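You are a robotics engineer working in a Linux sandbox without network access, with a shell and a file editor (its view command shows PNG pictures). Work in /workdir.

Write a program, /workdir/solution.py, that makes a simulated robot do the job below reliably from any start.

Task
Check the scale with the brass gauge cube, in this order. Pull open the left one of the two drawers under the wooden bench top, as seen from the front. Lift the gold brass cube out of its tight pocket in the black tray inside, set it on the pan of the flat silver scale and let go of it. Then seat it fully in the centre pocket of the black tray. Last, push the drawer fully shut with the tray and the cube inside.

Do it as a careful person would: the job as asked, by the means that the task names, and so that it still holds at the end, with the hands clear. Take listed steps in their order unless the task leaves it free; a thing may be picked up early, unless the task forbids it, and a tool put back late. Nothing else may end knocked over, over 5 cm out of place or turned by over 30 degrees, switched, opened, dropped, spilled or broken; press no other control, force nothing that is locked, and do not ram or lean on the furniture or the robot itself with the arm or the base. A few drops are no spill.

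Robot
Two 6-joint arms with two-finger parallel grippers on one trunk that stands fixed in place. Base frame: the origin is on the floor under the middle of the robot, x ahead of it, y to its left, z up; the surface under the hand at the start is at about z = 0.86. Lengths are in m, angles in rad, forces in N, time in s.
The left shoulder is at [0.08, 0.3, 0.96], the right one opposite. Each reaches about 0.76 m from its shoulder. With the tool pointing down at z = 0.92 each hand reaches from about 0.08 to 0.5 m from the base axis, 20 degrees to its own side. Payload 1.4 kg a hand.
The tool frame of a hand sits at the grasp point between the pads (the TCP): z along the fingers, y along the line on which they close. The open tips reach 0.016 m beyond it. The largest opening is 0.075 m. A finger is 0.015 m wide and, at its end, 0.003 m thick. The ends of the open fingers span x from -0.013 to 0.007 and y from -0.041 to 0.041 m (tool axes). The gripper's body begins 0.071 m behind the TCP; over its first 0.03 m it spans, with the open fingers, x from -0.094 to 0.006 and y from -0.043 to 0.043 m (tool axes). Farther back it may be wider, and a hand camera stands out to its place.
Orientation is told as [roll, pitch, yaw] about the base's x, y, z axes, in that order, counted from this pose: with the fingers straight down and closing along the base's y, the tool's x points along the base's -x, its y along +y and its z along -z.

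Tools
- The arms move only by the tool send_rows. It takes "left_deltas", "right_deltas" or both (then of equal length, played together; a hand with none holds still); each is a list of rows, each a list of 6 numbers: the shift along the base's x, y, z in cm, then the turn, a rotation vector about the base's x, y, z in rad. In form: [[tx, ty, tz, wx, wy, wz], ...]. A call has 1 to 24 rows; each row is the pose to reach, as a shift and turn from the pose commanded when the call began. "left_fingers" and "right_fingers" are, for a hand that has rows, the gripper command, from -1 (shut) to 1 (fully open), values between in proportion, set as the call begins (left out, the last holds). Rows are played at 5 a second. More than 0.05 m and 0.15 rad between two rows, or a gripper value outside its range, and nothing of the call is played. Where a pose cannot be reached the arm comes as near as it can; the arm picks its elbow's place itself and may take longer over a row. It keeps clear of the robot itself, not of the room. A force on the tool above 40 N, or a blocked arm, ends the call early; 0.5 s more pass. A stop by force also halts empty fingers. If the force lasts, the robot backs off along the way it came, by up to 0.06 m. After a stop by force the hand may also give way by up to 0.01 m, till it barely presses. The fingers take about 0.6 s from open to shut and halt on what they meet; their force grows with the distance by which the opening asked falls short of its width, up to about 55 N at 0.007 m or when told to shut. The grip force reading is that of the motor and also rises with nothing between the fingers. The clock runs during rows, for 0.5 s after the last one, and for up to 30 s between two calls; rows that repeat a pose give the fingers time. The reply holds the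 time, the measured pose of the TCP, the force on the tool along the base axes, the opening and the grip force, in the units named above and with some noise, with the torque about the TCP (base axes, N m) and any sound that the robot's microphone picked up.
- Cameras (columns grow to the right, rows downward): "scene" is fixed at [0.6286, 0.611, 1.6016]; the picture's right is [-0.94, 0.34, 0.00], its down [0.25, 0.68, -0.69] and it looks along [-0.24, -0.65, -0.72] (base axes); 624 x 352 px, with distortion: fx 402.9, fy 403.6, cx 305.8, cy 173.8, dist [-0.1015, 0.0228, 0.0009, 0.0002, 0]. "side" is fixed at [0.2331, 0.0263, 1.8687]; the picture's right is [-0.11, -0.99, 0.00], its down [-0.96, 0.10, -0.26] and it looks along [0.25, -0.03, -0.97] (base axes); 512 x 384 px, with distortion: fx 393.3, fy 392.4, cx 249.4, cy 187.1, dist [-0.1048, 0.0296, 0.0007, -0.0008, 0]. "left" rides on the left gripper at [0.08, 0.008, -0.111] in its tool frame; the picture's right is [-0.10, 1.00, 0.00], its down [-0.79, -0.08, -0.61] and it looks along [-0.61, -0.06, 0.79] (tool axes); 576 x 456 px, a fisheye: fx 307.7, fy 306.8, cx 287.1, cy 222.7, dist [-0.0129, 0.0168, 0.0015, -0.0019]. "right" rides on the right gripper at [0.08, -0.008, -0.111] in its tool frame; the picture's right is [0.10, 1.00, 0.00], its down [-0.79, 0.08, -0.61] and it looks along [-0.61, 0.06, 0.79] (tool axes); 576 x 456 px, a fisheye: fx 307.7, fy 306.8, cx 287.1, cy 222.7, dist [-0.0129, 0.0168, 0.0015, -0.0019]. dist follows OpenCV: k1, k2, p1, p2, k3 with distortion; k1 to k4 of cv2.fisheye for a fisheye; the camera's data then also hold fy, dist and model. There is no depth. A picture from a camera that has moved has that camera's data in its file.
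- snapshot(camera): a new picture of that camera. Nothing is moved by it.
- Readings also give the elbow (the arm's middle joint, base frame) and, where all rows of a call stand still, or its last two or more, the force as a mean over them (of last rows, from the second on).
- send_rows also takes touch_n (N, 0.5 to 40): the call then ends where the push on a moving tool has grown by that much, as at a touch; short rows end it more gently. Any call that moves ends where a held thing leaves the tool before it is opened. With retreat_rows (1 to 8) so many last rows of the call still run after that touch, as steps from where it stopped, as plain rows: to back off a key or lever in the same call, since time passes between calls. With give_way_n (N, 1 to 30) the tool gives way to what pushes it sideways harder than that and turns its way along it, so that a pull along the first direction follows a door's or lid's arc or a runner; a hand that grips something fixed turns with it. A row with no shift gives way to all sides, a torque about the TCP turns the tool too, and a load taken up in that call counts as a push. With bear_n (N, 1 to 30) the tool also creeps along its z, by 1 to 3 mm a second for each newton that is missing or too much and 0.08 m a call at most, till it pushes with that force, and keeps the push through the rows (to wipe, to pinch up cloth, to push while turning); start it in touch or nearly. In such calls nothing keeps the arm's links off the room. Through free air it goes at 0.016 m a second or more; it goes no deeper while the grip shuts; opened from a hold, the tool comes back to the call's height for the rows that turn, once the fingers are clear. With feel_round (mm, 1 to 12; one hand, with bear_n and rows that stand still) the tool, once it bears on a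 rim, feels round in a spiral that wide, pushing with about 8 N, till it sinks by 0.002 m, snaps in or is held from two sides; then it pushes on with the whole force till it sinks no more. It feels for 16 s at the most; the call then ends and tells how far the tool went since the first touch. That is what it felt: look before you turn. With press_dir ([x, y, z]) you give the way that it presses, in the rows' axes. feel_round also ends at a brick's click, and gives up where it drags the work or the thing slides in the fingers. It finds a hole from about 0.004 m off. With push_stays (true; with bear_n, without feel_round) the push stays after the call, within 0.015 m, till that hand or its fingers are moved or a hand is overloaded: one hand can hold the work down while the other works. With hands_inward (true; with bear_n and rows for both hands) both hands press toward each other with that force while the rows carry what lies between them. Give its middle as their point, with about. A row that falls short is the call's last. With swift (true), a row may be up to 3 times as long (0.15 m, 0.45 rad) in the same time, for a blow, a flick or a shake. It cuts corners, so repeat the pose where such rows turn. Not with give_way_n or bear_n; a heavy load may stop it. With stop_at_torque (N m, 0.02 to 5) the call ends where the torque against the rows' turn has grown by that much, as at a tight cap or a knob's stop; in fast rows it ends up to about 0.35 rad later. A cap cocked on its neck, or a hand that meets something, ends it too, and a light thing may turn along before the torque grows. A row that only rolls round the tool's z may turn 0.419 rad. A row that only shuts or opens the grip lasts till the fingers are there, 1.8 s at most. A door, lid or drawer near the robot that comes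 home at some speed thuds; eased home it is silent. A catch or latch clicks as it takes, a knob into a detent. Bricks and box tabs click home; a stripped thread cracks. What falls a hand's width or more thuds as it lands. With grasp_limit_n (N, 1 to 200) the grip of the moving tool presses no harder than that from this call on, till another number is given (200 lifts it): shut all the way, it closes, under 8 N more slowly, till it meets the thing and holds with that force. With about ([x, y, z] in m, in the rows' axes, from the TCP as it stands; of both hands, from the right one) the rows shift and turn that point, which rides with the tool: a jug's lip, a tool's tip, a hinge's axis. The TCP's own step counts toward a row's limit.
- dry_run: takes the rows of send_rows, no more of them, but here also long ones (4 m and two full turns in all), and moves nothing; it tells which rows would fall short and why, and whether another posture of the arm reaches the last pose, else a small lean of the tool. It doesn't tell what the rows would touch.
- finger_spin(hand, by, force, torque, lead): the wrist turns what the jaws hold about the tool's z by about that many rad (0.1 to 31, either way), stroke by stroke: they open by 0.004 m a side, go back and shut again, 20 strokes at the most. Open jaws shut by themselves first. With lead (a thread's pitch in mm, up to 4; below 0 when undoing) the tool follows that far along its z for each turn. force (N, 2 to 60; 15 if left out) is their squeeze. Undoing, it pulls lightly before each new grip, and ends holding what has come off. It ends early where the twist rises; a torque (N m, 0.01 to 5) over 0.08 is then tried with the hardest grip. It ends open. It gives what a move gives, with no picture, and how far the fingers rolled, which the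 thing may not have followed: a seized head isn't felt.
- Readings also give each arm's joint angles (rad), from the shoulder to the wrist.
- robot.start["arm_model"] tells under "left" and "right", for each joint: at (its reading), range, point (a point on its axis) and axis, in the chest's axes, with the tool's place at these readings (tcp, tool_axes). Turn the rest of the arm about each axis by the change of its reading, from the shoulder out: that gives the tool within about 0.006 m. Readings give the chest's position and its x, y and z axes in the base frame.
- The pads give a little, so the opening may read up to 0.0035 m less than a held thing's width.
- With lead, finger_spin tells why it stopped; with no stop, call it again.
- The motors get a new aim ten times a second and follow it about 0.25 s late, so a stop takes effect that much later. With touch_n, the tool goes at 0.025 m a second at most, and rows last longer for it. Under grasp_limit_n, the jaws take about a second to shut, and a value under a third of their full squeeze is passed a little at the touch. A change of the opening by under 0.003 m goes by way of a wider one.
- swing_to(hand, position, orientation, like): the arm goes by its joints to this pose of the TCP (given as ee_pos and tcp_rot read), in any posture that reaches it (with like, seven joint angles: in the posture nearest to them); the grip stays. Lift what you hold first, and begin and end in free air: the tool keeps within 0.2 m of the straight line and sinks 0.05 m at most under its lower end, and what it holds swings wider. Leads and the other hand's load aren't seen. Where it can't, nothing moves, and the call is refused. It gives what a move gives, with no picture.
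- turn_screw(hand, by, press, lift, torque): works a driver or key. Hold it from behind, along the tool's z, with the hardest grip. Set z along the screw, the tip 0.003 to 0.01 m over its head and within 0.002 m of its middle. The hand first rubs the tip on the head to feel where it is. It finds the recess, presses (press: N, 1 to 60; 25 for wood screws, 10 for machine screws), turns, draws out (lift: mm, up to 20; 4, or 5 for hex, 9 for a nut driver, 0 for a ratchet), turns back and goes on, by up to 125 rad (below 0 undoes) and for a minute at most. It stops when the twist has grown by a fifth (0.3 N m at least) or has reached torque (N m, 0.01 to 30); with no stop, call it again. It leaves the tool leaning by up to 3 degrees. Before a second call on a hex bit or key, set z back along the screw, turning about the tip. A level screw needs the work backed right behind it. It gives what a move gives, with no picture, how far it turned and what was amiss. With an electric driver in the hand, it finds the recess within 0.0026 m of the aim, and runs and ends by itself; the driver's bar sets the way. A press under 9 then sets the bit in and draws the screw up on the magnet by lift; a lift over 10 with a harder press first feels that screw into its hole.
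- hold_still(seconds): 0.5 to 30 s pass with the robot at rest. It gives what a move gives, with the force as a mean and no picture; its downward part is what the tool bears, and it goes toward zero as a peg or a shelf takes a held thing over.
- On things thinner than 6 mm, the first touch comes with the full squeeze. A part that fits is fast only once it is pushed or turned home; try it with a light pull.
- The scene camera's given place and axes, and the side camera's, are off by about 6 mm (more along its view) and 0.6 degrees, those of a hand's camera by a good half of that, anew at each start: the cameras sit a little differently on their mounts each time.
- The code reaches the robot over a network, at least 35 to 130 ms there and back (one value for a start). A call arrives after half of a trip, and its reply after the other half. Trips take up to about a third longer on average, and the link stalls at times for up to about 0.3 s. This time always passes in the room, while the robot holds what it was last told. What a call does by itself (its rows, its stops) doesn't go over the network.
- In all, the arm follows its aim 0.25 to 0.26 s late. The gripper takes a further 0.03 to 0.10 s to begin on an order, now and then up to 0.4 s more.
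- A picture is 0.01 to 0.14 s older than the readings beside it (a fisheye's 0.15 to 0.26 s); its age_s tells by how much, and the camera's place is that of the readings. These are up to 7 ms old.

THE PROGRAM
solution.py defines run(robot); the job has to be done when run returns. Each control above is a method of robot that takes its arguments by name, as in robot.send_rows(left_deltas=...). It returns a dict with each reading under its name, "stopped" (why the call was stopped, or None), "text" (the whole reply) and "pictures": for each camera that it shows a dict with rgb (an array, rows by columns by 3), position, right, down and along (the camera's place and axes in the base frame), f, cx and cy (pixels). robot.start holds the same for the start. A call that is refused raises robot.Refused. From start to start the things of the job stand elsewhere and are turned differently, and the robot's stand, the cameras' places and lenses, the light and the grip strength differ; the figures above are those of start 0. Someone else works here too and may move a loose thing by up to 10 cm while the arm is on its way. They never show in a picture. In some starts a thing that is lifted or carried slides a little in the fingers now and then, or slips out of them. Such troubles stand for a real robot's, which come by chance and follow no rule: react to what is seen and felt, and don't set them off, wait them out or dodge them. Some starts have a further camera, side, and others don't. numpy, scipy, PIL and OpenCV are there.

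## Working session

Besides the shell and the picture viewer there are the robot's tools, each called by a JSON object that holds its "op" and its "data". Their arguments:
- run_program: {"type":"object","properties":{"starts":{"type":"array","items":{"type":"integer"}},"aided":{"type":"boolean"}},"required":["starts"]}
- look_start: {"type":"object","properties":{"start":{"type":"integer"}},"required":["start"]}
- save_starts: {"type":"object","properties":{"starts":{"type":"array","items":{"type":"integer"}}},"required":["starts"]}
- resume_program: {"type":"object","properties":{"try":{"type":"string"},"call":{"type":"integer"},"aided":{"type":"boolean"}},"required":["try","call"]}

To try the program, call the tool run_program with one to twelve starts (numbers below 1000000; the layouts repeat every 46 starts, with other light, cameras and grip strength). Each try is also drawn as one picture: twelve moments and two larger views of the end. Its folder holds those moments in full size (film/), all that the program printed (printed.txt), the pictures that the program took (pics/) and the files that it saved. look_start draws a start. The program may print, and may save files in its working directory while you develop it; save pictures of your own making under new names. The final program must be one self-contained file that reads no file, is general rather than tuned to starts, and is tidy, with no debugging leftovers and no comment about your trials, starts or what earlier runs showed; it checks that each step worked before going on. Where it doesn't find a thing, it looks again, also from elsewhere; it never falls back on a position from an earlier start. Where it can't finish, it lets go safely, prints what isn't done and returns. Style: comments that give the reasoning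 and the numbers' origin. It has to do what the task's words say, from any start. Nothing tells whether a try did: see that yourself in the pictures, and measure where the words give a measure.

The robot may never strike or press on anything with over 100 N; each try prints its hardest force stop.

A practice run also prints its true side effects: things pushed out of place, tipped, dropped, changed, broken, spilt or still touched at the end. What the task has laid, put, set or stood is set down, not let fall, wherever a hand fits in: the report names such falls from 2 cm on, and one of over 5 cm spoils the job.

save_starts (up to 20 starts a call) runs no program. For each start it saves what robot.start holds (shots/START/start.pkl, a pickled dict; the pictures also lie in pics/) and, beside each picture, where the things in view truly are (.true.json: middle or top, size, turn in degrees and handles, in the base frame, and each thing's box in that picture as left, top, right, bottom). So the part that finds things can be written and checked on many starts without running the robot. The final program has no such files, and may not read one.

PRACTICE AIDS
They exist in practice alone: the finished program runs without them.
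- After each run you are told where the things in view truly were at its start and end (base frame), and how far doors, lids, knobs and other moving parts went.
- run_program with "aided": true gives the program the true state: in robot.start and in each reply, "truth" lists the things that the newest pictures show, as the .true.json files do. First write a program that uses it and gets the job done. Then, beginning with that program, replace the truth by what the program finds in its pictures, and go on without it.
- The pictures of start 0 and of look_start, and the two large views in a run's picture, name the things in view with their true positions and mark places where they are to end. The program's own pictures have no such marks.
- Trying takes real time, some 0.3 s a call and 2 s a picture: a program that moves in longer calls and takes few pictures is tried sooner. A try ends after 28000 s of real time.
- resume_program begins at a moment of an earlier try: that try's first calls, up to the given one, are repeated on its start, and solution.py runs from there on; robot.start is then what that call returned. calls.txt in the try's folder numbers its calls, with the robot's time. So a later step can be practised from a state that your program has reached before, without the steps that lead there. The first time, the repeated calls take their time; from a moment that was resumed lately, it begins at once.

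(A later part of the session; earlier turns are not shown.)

```bash
cd /workdir && ls && wc -l src/*.py && cat build.sh && cat src/0*.py
```

```text
build.sh
final.py
pics
runs
shots
solution.py
src
src_v1
src_v2
start0
tools
   92 src/10_geometry.py
   28 src/20_world.py
  264 src/30_vision.py
   87 src/35_finding.py
   96 src/36_bench.py
   79 src/40_arm.py
  117 src/50_room.py
  247 src/60_motion.py
  104 src/70_plan.py
   92 src/72_transfer.py
  436 src/80_job.py
   18 src/90_run.py
 1660 total
cd /workdir; cat src/[0-9][0-9]_*.py > final.py; if [ "$1" = final ]; then cp final.py solution.py; else cat final.py tools/devlog.py > solution.py; fi; python3 -c "import solution"; python3 -m pyflakes final.py 2>/dev/nullcat: 'src/0*.py': No such file or directory
```

```bash
cd /workdir && cat src/10_geometry.py src/20_world.py src/30_vision.py
```

```text
import copy
import itertools
import time
from typing import NamedTuple

import cv2
import numpy as np
from scipy.spatial.transform import Rotation

# ---------------------------------------------------------------------------
# Poses
# ---------------------------------------------------------------------------

DEG = np.pi / 180
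FORWARD, LEFTWARD, UP = np.eye(3)
TOOL_DOWN = np.diag([-1.0, 1.0, -1.0])  # the tool's axes at roll = pitch = yaw = 0


def about(axis, angle):
    """Rotation matrices about axis 0, 1 or 2, for one angle or an array of them."""
    angle = np.asarray(angle, float)
    i, j = (axis + 1) % 3, (axis + 2) % 3
    R = np.zeros(angle.shape + (3, 3))
    R[..., axis, axis] = 1
    R[..., i, i] = R[..., j, j] = np.cos(angle)
    R[..., j, i] = np.sin(angle)
    R[..., i, j] = -np.sin(angle)
    return R


def turn(vector):
    return Rotation.from_rotvec(np.array(vector, float)).as_matrix()


def turn_vector(R):
    return Rotation.from_matrix(R).as_rotvec()


def unit(vectors):
    return vectors / np.maximum(np.linalg.norm(vectors, axis=-1, keepdims=True), 1e-12)


def wrapped(angle, period=2 * np.pi):
    return (angle + period / 2) % period - period / 2


class Pose(NamedTuple):
    """A frame: its origin p, and its axes as the columns of R."""
    p: np.ndarray
    R: np.ndarray

    def place(self, points):
        return np.asarray(points, float) @ self.R.T + self.p

    def local(self, points):
        return (np.asarray(points, float) - self.p) @ self.R

    def __matmul__(self, other):
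        return Pose(self.place(other.p), self.R @ other.R)

    def inverse(self):
        return Pose(-self.p @ self.R, self.R.T)

    def shifted(self, by):
        return Pose(self.p + by, self.R)

    @property
    def yaw(self):
        return np.arctan2(self.R[1, 0] - self.R[0, 1], self.R[0, 0] + self.R[1, 1])


def upright(p, yaw=0.0):
    return Pose(np.array(p, float), about(2, yaw))


ORIGIN = upright((0, 0, 0))


def pivoted(point, R):
    """The motion that turns by R about this point."""
    return Pose(point - R @ point, R)


def pointing(yaw, tilt):
    """Tool axes with the fingers tilted from straight down toward the heading yaw.
    The jaws close level, and the hand's camera hangs on the side opposite the heading."""
    return about(2, yaw) @ about(1, -np.asarray(tilt)) @ TOOL_DOWN


def corners(low, high):
    return np.array(list(itertools.product(*zip(low, high))), float)


# ---------------------------------------------------------------------------
# Sizes of the things (m).  Where they stand is always found in the pictures.
# ---------------------------------------------------------------------------

# The bench's frame lies on the floor under the middle of the shut left handle:
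# x runs into the bench, y to the left as seen from the front.
BENCH_TOP, SLAB_BOTTOM = 0.86, 0.825
BENCH_EDGE = -0.016                     # the top overhangs the handle by this much
BENCH_LEFT_END = 0.446
HANDLE_HEIGHT, HANDLE_LENGTH = 0.758, 0.128
PANEL_FRONT, PANEL_BACK = 0.037, 0.055  # the two faces of the drawer's front panel
PANEL_BOTTOM, PANEL_TOP = 0.70, 0.815
RAIL_FRONT, RAIL_BOTTOM = 0.067, 0.68   # the frame's rail under the drawers
DRAWER_HALF_WIDTH = 0.33                # to the inner faces of its side walls
DRAWER_FLOOR, WALL_TOP = 0.707, 0.795
DRAWER_TRAVEL = 0.445

CUBE, CUBE_ROUNDING = 0.025, 0.001
CUBE_DARK_RIM = 0.0003                  # so much of its rounded edges does not show as gold
# The tray's frame lies in the middle of its top face; it has 3 x 3 pockets.
TRAY_SIDE, TRAY_THICKNESS = 0.136, 0.011
POCKET_PITCH, POCKET_SIDE, POCKET_DEPTH = 0.042, 0.028, 0.003
TRAY_TOP = DRAWER_FLOOR + TRAY_THICKNESS
# The scale's frame lies in the middle of its top face, with x away from the display.
SCALE_SIZE, SCALE_TOP, SCALE_PLATE = (0.22, 0.17), 0.878, 0.004
PAN_MIDDLE, PAN_SIZE = np.array([0.018, 0.0, 0.0]), np.array([0.146, 0.14])


# ---------------------------------------------------------------------------
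# Pictures
# ---------------------------------------------------------------------------

# The corners of one finger in the tool's frame, with y counted from its pad.
FINGER = np.array([[0.007, 0, 0.016], [-0.013, 0, 0.016], [0.007, 0.003, 0.016],
                   [-0.013, 0.003, 0.016], [0.007, 0.022, -0.045], [-0.032, 0, -0.014],
                   [0.007, 0, -0.058], [0.007, 0.022, -0.058], [-0.09, 0, -0.038],
                   [-0.09, 0.022, -0.038]])


class View:
    """One picture, with the place of its camera and of the tool that carries that.  These
    start out as the robot reckons them; for a fixed camera the base stands for the tool."""

    def __init__(self, picture, tool=ORIGIN, gap=None):
        self.tool = tool
        self.eye = np.array(picture["position"], float)
        self.axes = np.array([picture[name] for name in ("right", "down", "along")], float)
        self.focal = np.array([picture["f"], picture.get("fy", picture["f"])])
        self.middle = np.array([picture["cx"], picture["cy"]])
        self.dist = np.r_[picture.get("dist", []), np.zeros(5)][:5]
        self.fisheye = picture.get("model") == "fisheye"
        self.rgb = cv2.GaussianBlur(picture["rgb"].astype(np.float32), (0, 0), 0.6)
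        red, green, blue = np.moveaxis(self.rgb, -1, 0)
        grey = (red + green + blue) / 3
        # Shadows scale a picture, so edges are weighed by ratios: the log of the
        # brightness, and the share of red over blue (high for wood, highest for brass).
        self.light = np.log(grey + 8)
        self.warmth = (red - blue) / (red + blue + 16)
        self.wood = np.log(np.maximum(red - blue, 0) + 25)
        self.free = np.pad(np.ones((grey.shape[0] - 6, grey.shape[1] - 6), np.float32), 3)
        if self.fisheye:  # the lens leaves the picture's corners black
            rows, columns = np.indices(grey.shape)
            self.free[np.hypot(columns - self.middle[0], rows - self.middle[1]) > 315] = 0
        self.whole = self.free.copy()
        if gap is not None:
            for side in (1, -1):
                self.hide(tool.place((FINGER + [0, gap / 2, 0]) * [1, side, 1]))
            self.hide(tool.place(corners((-0.094, -0.06, -0.11), (0.007, 0.06, -0.055))))

    def refer_to(self, frame):
        """From now on, tell this view in another frame (which is given in the present one)."""
        self.eye, self.axes = frame.local(self.eye), self.axes @ frame.R
        self.tool = frame.inverse() @ self.tool

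    def project(self, points):
        x, y, z = np.moveaxis((np.asarray(points, float) - self.eye) @ self.axes.T, -1, 0)
        k = self.dist
        if self.fisheye:
            radius = np.maximum(np.hypot(x, y), 1e-9)
            angle = np.arctan2(radius, z)
            s = angle * (1 + np.polyval([k[3], k[2], k[1], k[0], 0], angle ** 2)) / radius
            flat, ahead = np.stack([x * s, y * s], -1), angle < 1.7
        else:
            x, y = x / np.maximum(z, 1e-3), y / np.maximum(z, 1e-3)
            r2 = x * x + y * y
            s = 1 + np.polyval([k[4], k[1], k[0], 0], r2)
            flat = np.stack([x * s + 2 * k[2] * x * y + k[3] * (r2 + 2 * x * x),
                             y * s + 2 * k[3] * x * y + k[2] * (r2 + 2 * y * y)], -1)
            ahead = (z > 0.01) & (r2 < 2.5)
        return np.where(ahead[..., None], flat * self.focal + self.middle, -1000.0)

    def ray(self, pixel):
        K = np.array([[self.focal[0], 0, self.middle[0]], [0, self.focal[1], self.middle[1]],
                      [0, 0, 1]])
        pixel = np.array(pixel, float).reshape(1, 1, 2)
        flat = (cv2.fisheye.undistortPoints(pixel, K, self.dist[:4]) if self.fisheye
                else cv2.undistortPoints(pixel, K, self.dist))
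        return unit(np.r_[flat.ravel(), 1] @ self.axes)

    def hide(self, solid, rim=6):
        """Mark what lies behind a convex solid as unusable; the rim (px) allows for
        the camera's seat on its mount."""
        mix = np.linspace(0, 1, 6)[:, None, None, None]  # a fisheye bends the edges
        pixels = self.project(mix * solid + (1 - mix) * solid[:, None]).reshape(-1, 2)
        hull = cv2.convexHull(pixels[pixels[:, 0] > -1000].round().astype(np.int32))
        cv2.fillConvexPoly(self.free, hull, 0)
        cv2.polylines(self.free, [hull], True, 0, 2 * rim + 1)


def sample(image, pixels):
    """The image's values at an array of (column, row) pairs; zero outside it."""
    grid = np.asarray(pixels, np.float32).reshape(len(pixels), -1, 2)
    values = cv2.remap(image, grid, None, cv2.INTER_LINEAR)
    return values.reshape(pixels.shape[:-1] + image.shape[2:])


def find_rectangle(view, image, step, size, guess, span, yaws, cell=0.002):
    """Search the level plane through guess for a rectangle that is lower in image than its
    surroundings, by about step.  Gives its pose and the share of its outline that shows."""
    half = np.round(np.array(size) / 2 / cell).astype(int)
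    strip, count = 4, int(span / cell)
    x, y = [np.arange(-n, n + 1) * cell for n in half + count + strip]
    grid = np.stack(np.broadcast_arrays(x[:, None], y, 0.0), -1)
    best = (guess, 0.0)
    for yaw in yaws:
        frame = upright(guess.p, guess.yaw + yaw)
        pixels = view.project(frame.place(grid))
        values, free = sample(image, pixels), sample(view.free, pixels)
        score = 0
        for axis, side in itertools.product((0, 1), (1, -1)):
            out, back = (np.roll(values, -s * side * strip // 2, axis) for s in (1, -1))
            rise = np.clip((out - back) / step, -0.5, 1)
            rise *= np.roll(free, strip // 2, axis) * np.roll(free, -strip // 2, axis)
            length = 2 * half[1 - axis] + 1
            along = cv2.blur(rise, (length, 3) if axis == 0 else (3, length))
            score = score + np.roll(along, -side * half[axis], axis) / 4
        inner = tuple(slice(n + strip, -n - strip) for n in half)
        at = np.unravel_index(np.argmax(score[inner]), score[inner].shape)
        if score[inner][at] > best[1]:
            best = (Pose(frame.place(grid[inner][at]), frame.R), float(score[inner][at]))
    return best


def edge(start, end, rising, step, count):
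    """Rows of (point, direction, the way in which the image rises across it, usual rise)."""
    start, end = np.array(start, float), np.array(end, float)
    points = start + (np.arange(count)[:, None] + 0.5) / count * (end - start)
    return np.c_[points, np.tile(np.r_[unit(end - start), rising, step], (count, 1))]


def edge_profiles(view, image, usable, edges, pose, reach):
    """For each edge point in view: how clear an edge (0 to 1) lies at each half pixel across
    it, out to reach, and how many pixels it moves across by a shift and a turn of the model."""
    points, usual = edges[:, :3], edges[:, 9:]
    pixels = view.project(pose.place(points))
    jacobian = 1e4 * (view.project(pose.place(points[:, None] + 1e-4 * np.eye(3))) - pixels[:, None])
    along, rising = (np.einsum("nk,nkp->np", edges[:, k:k + 3], jacobian) for k in (3, 6))
    along = unit(along)
    across = unit(rising - along * np.sum(rising * along, -1, keepdims=True))
    line = pixels[:, None] + np.arange(-reach - 1, reach + 1.01, 0.5)[:, None] * across[:, None]
    profile = sample(image, line + along[:, None]) + sample(image, line - along[:, None])
    free = sample(usable, line) > 0.99
    rise = np.maximum(profile[:, 4:] - profile[:, :-4], 0) * free[:, 4:] * free[:, :-4] / 2
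    seen, slopes = free[:, 2 * reach + 2], np.einsum("nkp,np->nk", jacobian, across)
    # The ratio keeps a harsh edge from outweighing faint ones, and leaves each peak in place.
    return np.float32(rise / (rise + usual / 2))[seen], np.c_[slopes, np.cross(points, slopes)][seen]


def fit_edges(view, image, edges_from, guess, shift, lean, reach, usable=None):
    """Move a model from guess until its edges lie on the picture's.  shift and lean say how
    far off the guess may be, per axis of the model, and reach how far that is in pixels.
    A swarm of poses is scattered ever less widely over ever less blurred edges, and the best
    are kept.  Gives the pose and its support, the share of its edge points that show."""
    spread = np.r_[np.broadcast_to(shift, 3), np.broadcast_to(lean, 3)]
    random, swarm = np.random.default_rng(0), np.zeros((40, 6))
    for blur in np.geomspace(reach / 4, 0.15, 18):
        change = swarm[0]
        pose = guess @ Pose(change[:3], turn(change[3:]))
        clear, slopes = edge_profiles(view, image, view.free if usable is None else usable,
                                      edges_from(pose.local(view.eye)), pose, reach)
        if len(clear) < 15:
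            return guess, 0.0
        width = 2 * int(blur) + 1
        table = cv2.blur(cv2.dilate(clear, np.ones((1, width))), (width, 1))
        scatter = np.linalg.inv(slopes.T @ slopes / len(slopes) / blur ** 2 + np.diag(spread ** -2.0))
        steps = random.multivariate_normal(np.zeros(6), scatter, (20, 40))
        swarm = (swarm + steps * np.linspace(0, 1.5, 20)[:, None, None]).reshape(-1, 6)
        columns = 2 * ((swarm - change) @ slopes.T + reach)
        scores = sample(table, np.stack(np.broadcast_arrays(columns, np.arange(len(clear))), -1)).mean(1)
        swarm = swarm[np.argsort(0.002 * np.sum((swarm / spread) ** 2, 1) - scores)[:40]]
    change = swarm.mean(0)
    return guess @ Pose(change[:3], turn(change[3:])), float(np.mean(clear[:, 2 * reach] > 0.4))


def slide_edges(view, image, edges, shifts, yaws=(0.0,), width=0.002, pivot=None):
    """Try a model at each shift, and at each yaw about pivot or the tool.  Gives the pose at which
    its edges show best, and how well, from 0 to 1; edges mostly out of view count for less."""
    best = (ORIGIN, 0.0)
    for yaw in yaws:
        frame = pivoted(view.tool.p if pivot is None else pivot, about(2, yaw))
        points = edges[:, :3] + shifts[:, None]
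        high, low = (view.project(frame.place(points + sign * width * edges[:, 6:9]))
                     for sign in (1, -1))
        seen = sample(view.free, high) * sample(view.free, low)
        rise = np.tanh((sample(image, high) - sample(image, low)) / edges[:, 9])
        scores = np.sum(rise * seen, 1) / np.maximum(seen.sum(1), len(edges) / 3)
        if scores.max() > best[1]:
            best = (frame @ upright(shifts[np.argmax(scores)]), float(scores.max()))
    return best


SIDES = [(np.array([x, y, 0.0]), np.array([-y, x, 0.0]))
         for x, y in ((1, 0), (0, 1), (-1, 0), (0, -1))]  # (outward, along) of a square


def tray_outline(eye):
    """The dark tray against the lighter floor.  Its sides and its pockets' walls are darker
    still, so each that faces the eye, and is at least a pixel wide, gives two edges."""
    edges, half = [], TRAY_SIDE / 2
    for out, along in SIDES:
        edges.append(edge(out * half - along * half, out * half + along * half,
                          -out if eye @ out > half else out, 0.15, 20))
        walls = [(out * half, half, TRAY_THICKNESS, 0, 20)] + [
            (POCKET_PITCH * np.array([row, column, 0]) - out * POCKET_SIDE / 2,
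             POCKET_SIDE * 0.45, POCKET_DEPTH, 1, 4) for row in (-1, 0, 1) for column in (-1, 0, 1)]
        for top, reach, height, with_rim, count in walls:
            if height * (eye - top) @ out / np.sum((eye - top) ** 2) > with_rim / 300:
                edges += [edge(middle - along * reach, middle + along * reach, rising, 0.15, count)
                          for middle, rising in ((top - height * UP, out), (top, -out))[:1 + with_rim]]
    return np.vstack(edges)


def scale_outline(eye):
    """The grey plate against the wood, without its rounded corners."""
    edges, half = [], np.r_[np.array(SCALE_SIZE) / 2, 0]
    for out, along in SIDES:
        middle = out * half - UP * SCALE_PLATE * (eye @ out > abs(out @ half))
        reach = along * (abs(along @ half) - 0.02)
        edges.append(edge(middle - reach, middle + reach, out, 0.05, 24))
    return np.vstack(edges)


def gold_patches(view):
    """Middles and areas (px) of the patches that have the colour of brass: both red and
    green far above blue.  On this measure wood stays under 0.22 and brass is over 0.35."""
    red, green, blue = np.moveaxis(view.rgb, -1, 0)
    gold = (np.minimum(red, 1.1 * green) - blue) / (red + blue + 16) * (red > 0.97 * green)
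    count, labels, stats, _ = cv2.connectedComponentsWithStats((gold > 0.27).astype(np.uint8))
    patches = []
    for label in np.flatnonzero(stats[1:, cv2.CC_STAT_AREA] >= 12) + 1:
        # A glint bleaches part of a face, so take the patch's convex hull.
        hull = cv2.convexHull(cv2.findNonZero((labels == label).astype(np.uint8)))
        moments = cv2.moments(hull)
        if moments["m00"] > 0:
            patches.append((np.array([moments["m10"], moments["m01"]]) / moments["m00"],
                            moments["m00"] + cv2.arcLength(hull, True) / 2))
    return patches


def fit_cube(view, guess, shift, lean):
    """Fit the cube's outline, and the creases between its faces, to the picture."""
    red, green, blue = np.moveaxis(view.rgb, -1, 0)
    radius = np.linalg.norm(view.project(guess.p + CUBE * view.axes[0]) - view.project(guess.p))
    angles = np.linspace(0, 2 * np.pi, 60)
    ring = view.project(guess.p) + 1.1 * radius * np.c_[np.cos(angles), np.sin(angles)]
    # Linear in the colours, so that blur does not shift its edges, and zero on the
    # background.  A face that mirrors a lamp turns white, and counts by its brightness.
    gold = np.maximum(red - blue - np.median(sample(view.warmth, ring)) * (red + blue),
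                      0.6 * (green - 1.6 * np.percentile(sample(green, ring), 80)))
    normals = np.vstack([np.eye(3), -np.eye(3)])
    shade = sample(green, view.project(guess.place(normals * CUBE / 2)))

    def cube_edges(eye):
        facing = np.sum(unit(eye - normals * CUBE / 2) * normals, 1)
        edges = []
        for a, b in itertools.permutations(range(6), 2):
            along, out = np.cross(normals[a], normals[b]), normals[a] + normals[b]
            if facing[a] < 0 or not along.any():
                continue
            axis, half = out * (CUBE / 2 - CUBE_ROUNDING - CUBE_DARK_RIM), along * CUBE * 0.42
            if facing[b] < 0:
                sideways = unit(np.cross(eye - axis, along))
                middle = axis + CUBE_ROUNDING * sideways * np.sign(sideways @ out)
                edges.append(edge(middle - half, middle + half, -out, 12, 8))
            elif shade[a] > shade[b] + 15 and min(facing[a], facing[b]) > 0.25:
                middle = axis + CUBE_ROUNDING * unit(out)
                edges.append(edge(middle - half, middle + half, normals[a] - normals[b], 30, 6))
        return np.vstack(edges)

    return fit_edges(view, gold, cube_edges, guess, shift, lean, int(0.4 * radius) + 3, view.whole)
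```

```bash
cd /workdir && cat src/35_finding.py src/36_bench.py src/40_arm.py src/50_room.py
```

```text
# ---------------------------------------------------------------------------
# Finding the things.  Poses go in and come out in the frame that the view is told in.
# ---------------------------------------------------------------------------

def find_flat(view, image, step, size, outline, guess, span):
    """Fit a flat thing that lies at guess, or within span of it; None if it does not show."""
    starts = [guess]
    if span:
        starts.append(find_rectangle(view, image, step, size, guess, span,
                                     np.arange(-40, 46, 10) * DEG, max(size) / 70)[0])
    # A hand's camera is up to some centimetres and degrees off its reckoned pose.
    reach = int(np.clip(0.025 * view.focal[0] / np.linalg.norm(guess.p - view.eye), 8, 48))
    pose, support = max((fit_edges(view, image, outline, start, 0.015 if span else 0.008, 3 * DEG, reach)
                         for start in starts), key=lambda fit: fit[1])
    return pose if support > 0.6 else None


def find_tray(view, guess, span):
    return find_flat(view, view.light, 0.25, (TRAY_SIDE, TRAY_SIDE), tray_outline, guess, span)


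def find_scale(view, guess, span):
    return find_flat(view, view.warmth, 0.12, SCALE_SIZE, scale_outline, guess, span)


def find_cube(view, guess, span, lean, yaws=(0,)):
    """Look for the cube within span of guess, and turned from it by about lean, per axis,
    around one of yaws (degrees).  Its range comes from its apparent size, to about 2 %."""
    best, up = (None, 0.6), guess.R[:, 2]
    for pixel, area in gold_patches(view):
        ray = view.ray(pixel)
        way = up if ray @ up < -0.3 else ray  # a flat view cannot be ranged by the height
        reach = (guess.p - view.eye) @ way / (ray @ way)
        middle = view.eye + reach * ray
        face = (view.focal[0] * CUBE / reach) ** 2
        if reach < 0 or np.linalg.norm(middle - guess.p) > span or not 0.15 < area / face < 3:
            continue
        for yaw in yaws:
            fit = fit_cube(view, Pose(middle, guess.R @ about(2, yaw * DEG)), 0.06 * reach, lean)
            best = max(best, fit, key=lambda fit: fit[1])
    return best[0]


def squared(pose, like):
    """The one of a square thing's four poses that is turned least from like."""
    quarters = np.round((like.inverse() @ pose).yaw / (np.pi / 2))
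    return Pose(pose.p, pose.R @ about(2, -quarters * np.pi / 2))


# Finding the bench.  Each of these refers the view to the bench's frame, as far as it can.

SHIFTS = np.arange(-0.04, 0.041, 0.002)[:, None]


def register_level(view, seen, height):
    """By a thing that was seen with this pose, but is known to lie level at this height."""
    level = pivoted(view.tool.p, seen.R @ about(2, -seen.yaw))
    view.refer_to(level @ upright((level.local(seen.p)[2] - height) * UP))


def register_top(view):
    """By the front edge of the wooden top."""
    height = SLAB_BOTTOM if view.eye[0] < BENCH_EDGE else BENCH_TOP
    slab = edge((BENCH_EDGE, -0.4, height), (BENCH_EDGE, 0.4, height), (1, 0, 1), 0.08, 80)
    pose, score = slide_edges(view, view.warmth, slab, SHIFTS * FORWARD,
                              np.arange(-5, 5.1, 0.5) * DEG)
    if score > 0.2:
        view.refer_to(pose)


def register_drawer(view, openings):
    """By the open drawer's walls.  Gives the opening, looked for near each of those given."""
    # The walls' tops are lighter than their inner faces, and so is the floor.
    front, walls = PANEL_BACK - min(openings) + 0.03, []
    for side in (1, -1):
        y = side * DRAWER_HALF_WIDTH
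        walls += [edge((front, y, WALL_TOP), (-0.04, y, WALL_TOP), (0, side, 0), 0.1, 30),
                  edge((front, y, DRAWER_FLOOR), (-0.04, y, DRAWER_FLOOR), (0, -side, 0), 0.1, 30)]
    pose, score = slide_edges(view, view.light, np.vstack(walls), SHIFTS * LEFTWARD)
    if score > 0.4:
        view.refer_to(pose)
    panel = edge((PANEL_BACK, -0.3, PANEL_TOP), (PANEL_BACK, 0.3, PANEL_TOP), -FORWARD, 0.1, 60)
    shifts = np.vstack([SHIFTS - opening for opening in openings]) * FORWARD
    pose, score = slide_edges(view, view.light, panel, shifts, width=0.0015)
    return min(-pose.p[0], DRAWER_TRAVEL) if score > 0.4 else openings[0]


def register_roughly(view):
    """By the longest edge of wood that faces the robot, for a view told in the base frame.
    Gives the bench's frame, whose origin is not yet at the handle; or None."""
    tool = view.tool
    slab = edge((BENCH_EDGE, -0.7, 0.843), (BENCH_EDGE, 0.7, 0.843), (1, 0, 0.5), 0.25, 70)
    bench, score = slide_edges(view, view.wood, slab, np.arange(0.25, 0.95, 0.01)[:, None] * FORWARD,
                               np.arange(-80, 81, 2) * DEG, 0.02, ORIGIN.p)
    if score < 0.3:
        return None
    view.refer_to(bench)
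    register_top(view)
    return tool @ view.tool.inverse()


def register_left_end(view):
    """By the front of the top and that front's left end.  Tells whether they show."""
    view.refer_to(upright(view.eye * LEFTWARD))
    slab = edge((BENCH_EDGE, -0.6, SLAB_BOTTOM), (BENCH_EDGE, 0.6, SLAB_BOTTOM), UP, 0.08, 60)
    bench, score = slide_edges(view, view.warmth, slab, 3 * SHIFTS * UP,
                               np.arange(-12, 12.1, 1) * DEG, 0.008)
    along = np.arange(-1, 1, 0.005)
    pixels = view.project(bench.place(along[:, None] * LEFTWARD + [BENCH_EDGE, 0, 0.845]))
    votes = np.sign(sample(view.warmth, pixels) - 0.08) * sample(view.free, pixels)
    end = np.argmax(np.cumsum(votes))  # the split with most wood on its right and least on its left
    view.refer_to(bench @ upright((0, along[end] - BENCH_LEFT_END, 0)))
    return score > 0.4 and votes[max(end - 40, 0):end].sum() > 25 and votes[end + 1:end + 13].sum() < -8


def front_edges(eye):
    """The long edges of the bench's front, seen from near the handle: the wooden top's
    face and underside, and the lower end of the dark grey below them."""
    def slope(x, z):
        return (z - eye[2]) / (x - eye[0])

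    lowest = min((PANEL_FRONT, PANEL_BOTTOM), (RAIL_FRONT, RAIL_BOTTOM), key=lambda e: slope(*e))
    lines = [(BENCH_EDGE, SLAB_BOTTOM, UP), (*lowest, -UP)]
    if eye[2] < BENCH_TOP:
        lines.append((BENCH_EDGE, BENCH_TOP, -UP))
    if slope(PANEL_FRONT, PANEL_TOP) < slope(BENCH_EDGE, SLAB_BOTTOM):
        lines.append((PANEL_FRONT, PANEL_TOP, UP))
    return np.vstack([edge((x, -0.2, z), (x, 0.2, z), rising, 0.25, 50) for x, z, rising in lines])


def register_front(view):
    """By the edges of the shut drawer's front, from near by.  Tells whether they show."""
    bright = np.percentile(view.light, 80)
    image = view.wood + np.minimum(view.light, bright)
    not_grey = np.float32((view.light > bright - 0.3) | (view.warmth > 0.08))
    panel = np.array(list(itertools.product([PANEL_FRONT], np.linspace(-0.2, 0.2, 21),
                                            (0.7, 0.715, 0.73, 0.78))))

    def on_grey(points):
        """The shelf and the floor below have long edges too; this tells the panel from them."""
        pixels = view.project(points)
        return np.mean(sample(not_grey * view.free, pixels), -1) < 0.06

    shifts = np.array(list(itertools.product(np.arange(-0.05, 0.1, 0.004), [0],
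                                             np.arange(-0.06, 0.061, 0.003))))
    shifts = shifts[on_grey(panel + shifts[:, None])]
    if not len(shifts):
        return False
    rough, _ = slide_edges(view, image, front_edges(view.eye), shifts, np.arange(-6, 7, 3) * DEG, 0.003)
    middle = upright(HANDLE_HEIGHT * UP)

    def edges_from(eye):
        return front_edges(eye + middle.p) - np.r_[middle.p, np.zeros(7)]

    fits = [fit_edges(view, image, edges_from, start @ middle, (0.02, 0.001, 0.02), 3 * DEG, 48)
            for start in (ORIGIN, rough)]
    pose, support = max(((pose @ middle.inverse(), support * on_grey(pose.place(panel - middle.p)))
                         for pose, support in fits), key=lambda fit: fit[1])
    view.refer_to(pose)
    return support > 0.5


def register_handle(view, span):
    """By the handle, looked for up to span along the front.  Tells whether it shows.
    The chrome's glints and dark streaks stand out from the plain panel around it."""
    busy = abs(view.light - cv2.GaussianBlur(view.light, (0, 0), 2))
    busy = cv2.GaussianBlur(np.minimum(busy, 0.1), (0, 0), 2)
    half = HANDLE_LENGTH / 2
    bow = np.vstack([np.linspace((0, -half, 0), (0, half, 0), 24),
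                     *(np.linspace((0, y, 0), (PANEL_FRONT, y, 0), 6) for y in (-half, half))])
    beside = np.vstack([np.linspace((0, y + 0.015 * np.sign(y), 0), (0, 2 * y, 0), 12)
                        for y in (-half, half)])
    shifts = np.array(list(itertools.product([0], np.arange(-span, span, 0.003), SHIFTS[:, 0] / 2)))
    means = []
    for points in (bow, beside):
        pixels = view.project(points + shifts[:, None] + HANDLE_HEIGHT * UP)
        free = sample(view.free, pixels)
        means.append(np.sum(sample(busy, pixels) * free, 1) / np.maximum(free.sum(1), 0.8 * len(points)))
    best = np.argmax(means[0] - means[1])
    view.refer_to(upright(shifts[best]))
    return means[0][best] - means[1][best] > 0.02

# ---------------------------------------------------------------------------
# The arms' build (lengths and ranges from the robot's arm model)
# ---------------------------------------------------------------------------

SIGN = {"left": 1, "right": -1}
SHOULDER = {side: np.array([0.06, 0.3 * sign, 0.96]) for side, sign in SIGN.items()}
SHOULDER_OFFSET, UPPER_ARM, WRIST_LINK = 0.02, 0.264, 0.074
FOREARM, FOREARM_CRANK = np.hypot(0.245, 0.06), np.arctan2(0.06, 0.245)
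WRIST_TO_TCP = np.array([0.044, 0, 0.1663])
# Joints: heading, lift, elbow bend, nod, sway, roll.
JOINT_LOW = np.array([-2.5, -1.535, 0, -1.535, -1.535, -2.059])
JOINT_HIGH = np.array([2.5, 2.059, 2.81, 1.535, 1.535, 2.059])


def joints_for(side, P, R):
    """Joint angles for tool poses, and the room left: the angle to the nearest joint limit,
    where a centimetre of spare reach counts as 0.2 rad.  Negative means out of reach."""
    wrist = P - R @ WRIST_TO_TCP - SHOULDER[side]
    heading = np.arctan2(wrist[..., 1], wrist[..., 0])
    M = about(2, -heading) @ R @ TOOL_DOWN
    pitch = np.arctan2(M[..., 0, 2], M[..., 2, 2])
    sway = -np.arcsin(np.clip(M[..., 1, 2], -1, 1))
    roll = np.arctan2(M[..., 1, 0], M[..., 1, 1])
    out = np.hypot(wrist[..., 0], wrist[..., 1]) - SHOULDER_OFFSET + WRIST_LINK * np.sin(pitch)
    up = wrist[..., 2] + WRIST_LINK * np.cos(pitch)
    span = np.hypot(out, up)
    bend = np.arccos(np.clip((span ** 2 - UPPER_ARM ** 2 - FOREARM ** 2)
                             / (2 * UPPER_ARM * FOREARM), -1, 1))
    lift = np.arctan2(out, up) - np.arctan2(FOREARM * np.sin(bend),
                                            UPPER_ARM + FOREARM * np.cos(bend))
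    nod = wrapped(pitch - lift - bend - FOREARM_CRANK + np.pi)
    joints = np.stack([heading, lift, bend, nod, sway, roll], -1)
    room = np.minimum(joints - JOINT_LOW, JOINT_HIGH - joints)
    room[..., 2] = np.minimum(20 * (UPPER_ARM + FOREARM - span), JOINT_HIGH[2] - bend)
    return joints, room.min(-1)


def chain(side, joints):
    """Tool places and axes for joint angles, and points along the arm."""
    heading, lift, bend, nod, sway, roll = np.moveaxis(joints, -1, 0)
    pitch = nod + lift + bend + FOREARM_CRANK - np.pi
    plane = about(2, heading)

    def way(angle):
        return plane[..., 0] * np.sin(angle)[..., None] + UP * np.cos(angle)[..., None]

    elbow = SHOULDER[side] + SHOULDER_OFFSET * plane[..., 0] + UPPER_ARM * way(lift)
    knuckle = elbow + FOREARM * way(lift + bend)
    wrist = knuckle - WRIST_LINK * way(pitch)
    motor = wrist + 0.06 * way(pitch + np.pi / 2)
    R = plane @ about(1, pitch) @ about(0, sway) @ about(2, roll) @ TOOL_DOWN
    along = [elbow + share * (knuckle - elbow) for share in (0, 0.25, 0.5, 0.75, 1)]
    return wrist + R @ WRIST_TO_TCP, R, np.stack(along + [wrist, motor], -2)


ARM_RADII = [0.05, 0.04, 0.04, 0.04, 0.05, 0.04, 0.04]
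# Balls (x, y, z, radius) in the tool's frame that cover a finger (y from its pad; the
# first two are its tip), and the gripper's body with the camera on its stalk.
FINGER_BALLS = np.array([[0.003, 0.001, 0.012, 0.004], [-0.009, 0.001, 0.012, 0.004],
                         [-0.001, 0.005, -0.018, 0.008], [-0.026, 0.005, -0.02, 0.008],
                         [-0.004, 0.011, -0.046, 0.012], [-0.045, 0.011, -0.04, 0.012],
                         [-0.08, 0.011, -0.049, 0.012]])
BODY_BALLS = np.array([[x, y, -0.078, 0.021] for x in (-0.014, -0.074) for y in (-0.026, 0.026)]
                      + [[-0.044, 0, z, 0.031] for z in (-0.105, -0.135)]
                      + [[x, 0, -0.117, 0.012] for x in (0.0, 0.03, 0.055)]
                      + [[0.085, 0, -0.118, 0.021]])
TIPS, FINGERS = 4, 2 * len(FINGER_BALLS)  # so many of an arm's balls come first


def balls(side, joints, gap, lean):
    """Middles and radii of balls that cover the arm at these joint readings, where the
    readings lean the hand by this much."""
    P, R, arm = chain(side, joints)
    fingers = (FINGER_BALLS + [0, gap / 2, 0, 0])[:, None] * [[1, 1, 1, 1], [1, -1, 1, 1]]
    hand = np.vstack([fingers.reshape(-1, 4), BODY_BALLS])
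    middles = P[..., None, :] + hand[:, :3] @ np.swapaxes(R, -1, -2) @ lean
    return np.concatenate([middles, arm], -2), np.r_[hand[:, 3], ARM_RADII]


# ---------------------------------------------------------------------------
# Obstacles
# ---------------------------------------------------------------------------

# Boxes as (low corner, high corner).  The robot's own: shoulder beam, column and mast.
TRUNK = [((-0.07, -0.425, 0.81), (0.167, 0.425, 0.89)), ((-0.07, -0.07, 0), (0.07, 0.07, 0.81)),
         ((-0.06, -0.03, 0.89), (0.0, 0.03, 2.0))]
# The bench: its top, what is under it, the second drawer's handle, and the tall
# instruments along its back.
BENCH = [((BENCH_EDGE, -1.2, SLAB_BOTTOM), (0.8, BENCH_LEFT_END, BENCH_TOP)),
         ((PANEL_FRONT, -1.2, 0), (0.8, BENCH_LEFT_END, SLAB_BOTTOM)),
         ((-0.006, -0.78, 0.745), (PANEL_FRONT, -0.64, 0.77)),
         ((0.28, -1.2, BENCH_TOP), (0.8, BENCH_LEFT_END, 1.4))]
DRAWER = [((PANEL_FRONT, -0.35, PANEL_BOTTOM), (PANEL_BACK, 0.35, PANEL_TOP)),
          ((PANEL_BACK, -0.34, PANEL_BOTTOM), (0.55, -DRAWER_HALF_WIDTH, WALL_TOP)),
          ((PANEL_BACK, DRAWER_HALF_WIDTH, PANEL_BOTTOM), (0.55, 0.34, WALL_TOP)),
          ((PANEL_BACK, -0.34, PANEL_BOTTOM), (0.55, 0.34, DRAWER_FLOOR))]
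HANDLE = [((-0.006, -0.07, 0.745), (PANEL_FRONT, 0.07, 0.77))]
# The tray is as high as the cubes in it, and the scale as its button.
TRAY = [((-TRAY_SIDE / 2, -TRAY_SIDE / 2, -TRAY_THICKNESS),
         (TRAY_SIDE / 2, TRAY_SIDE / 2, CUBE - POCKET_DEPTH))]
SCALE = [((-SCALE_SIZE[0] / 2, -SCALE_SIZE[1] / 2, BENCH_TOP - SCALE_TOP),
          (SCALE_SIZE[0] / 2, SCALE_SIZE[1] / 2, 0.003))]


def distance(points, boxes):
    """From each point to the nearest box; negative inside one."""
    nearest = np.inf
    for low, high in boxes:
        x, y, z = (np.maximum(a - points[..., i], points[..., i] - b)
                   for i, (a, b) in enumerate(zip(low, high)))
        outside = np.sqrt(np.maximum(x, 0) ** 2 + np.maximum(y, 0) ** 2 + np.maximum(z, 0) ** 2)
        nearest = np.minimum(nearest, outside + np.minimum(np.maximum(np.maximum(x, y), z), 0))
    return nearest


def widest_opening(bench):
    """How far the drawer can come out before its front meets the robot's shoulder beam."""
    out = np.arange(0, DRAWER_TRAVEL - 0.005, 0.005)
    rim = np.linspace((PANEL_FRONT, -0.35, PANEL_TOP), (PANEL_FRONT, 0.35, PANEL_TOP), 15)
    free = distance(bench.place(rim - out[:, None, None] * FORWARD), TRUNK).min(1) > 0
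    return out[max(np.cumprod(free).sum() - 1, 0)]


class Stand:
    """The tray or the scale: a flat thing for the cube to stand on, by which a hand also
    takes its bearings.  Its top, the cube's foot on it and the ground round it are heights."""

    def __init__(self, name, find, boxes, top, foot, ground):
        self.name, self.find, self.boxes = name, find, boxes
        self.top, self.foot, self.ground = top, foot, ground
        self.pose, self.lost = None, True

    def put(self, pose):
        self.pose, self.lost = upright([*pose.p[:2], self.top], pose.yaw), False

    def footing(self, point):
        """The height at which a cube at this point stands."""
        on_it = self.pose is not None and distance(self.pose.local(point) * [1, 1, 0], self.boxes) < 0
        return self.foot if on_it else self.ground


class Room:
    """What is known of the workplace.  Places of things are kept in the bench's frame."""

    def __init__(self):
        self.opening = 0.0
        self.tray = Stand("tray", find_tray, TRAY, TRAY_TOP, TRAY_TOP - POCKET_DEPTH, DRAWER_FLOOR)
        self.scale = Stand("scale", find_scale, SCALE, SCALE_TOP, SCALE_TOP, BENCH_TOP)
        self.cube = None
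        self.arms = []

    def stand_near(self, point):
        return self.scale if point[2] > SLAB_BOTTOM else self.tray

    def slide_to(self, opening):
        """Note a new opening of the drawer; what lies in it goes along."""
        by, self.opening = (self.opening - opening) * FORWARD, opening
        if self.tray.pose is not None:
            self.tray.pose = self.tray.pose.shifted(by)
        if self.cube is not None and self.cube.p[2] < SLAB_BOTTOM:
            self.cube = self.cube.shifted(by)

    def clearance(self, arm, joints, gap, working=False, opening=None):
        """The least distance of the arm from anything, for each set of joint angles.
        At work, the fingertips may touch, and the fingers may go between the cubes."""
        middles, radii = balls(arm.side, joints, gap, arm.lean)
        on_bench = arm.bench.local(middles)
        opening = np.asarray(self.opening if opening is None else opening)
        in_drawer = on_bench + opening[..., None, None] * FORWARD
        # The controller keeps a centimetre or so from the trunk by itself.
        found = [distance(middles, TRUNK) - 0.01, distance(on_bench, BENCH + self.clutter()),
                 distance(in_drawer, DRAWER)]
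        fine = [distance(in_drawer, HANDLE)]
        for stand, group in ((self.tray, fine), (self.scale, found)):
            if stand.pose is not None:
                group.append(distance(stand.pose.local(on_bench), stand.boxes))
        found = np.min(found, 0)
        first = FINGERS if working else 0
        found[..., first:] = np.minimum(found, np.min(fine, 0))[..., first:]
        return (found - radii)[..., TIPS if working else 0:].min(-1)

    def clutter(self):
        """Hand tools up to 0.09 m high may lie on the top, except right beside the scale."""
        spans = [(-1.2, BENCH_LEFT_END)]
        if self.scale.pose is not None:
            middle = self.scale.pose.p[1]
            spans = [(-1.2, middle - 0.22), (middle + 0.33, BENCH_LEFT_END)]
        return [((0.0, low, BENCH_TOP), (0.8, high, BENCH_TOP + 0.09)) for low, high in spans]

    def overhang(self, points):
        """How far points lie outside the ground plan of the open drawer and the top behind it."""
        side = DRAWER_HALF_WIDTH - 0.04
        plan = [((PANEL_BACK - self.opening + 0.04, -side, 0), (0.8, side, 2)),
                ((BENCH_EDGE + 0.04, -1.2, 0), (0.8, side, 2))]
        return np.maximum(distance(points, plan), 0)
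```

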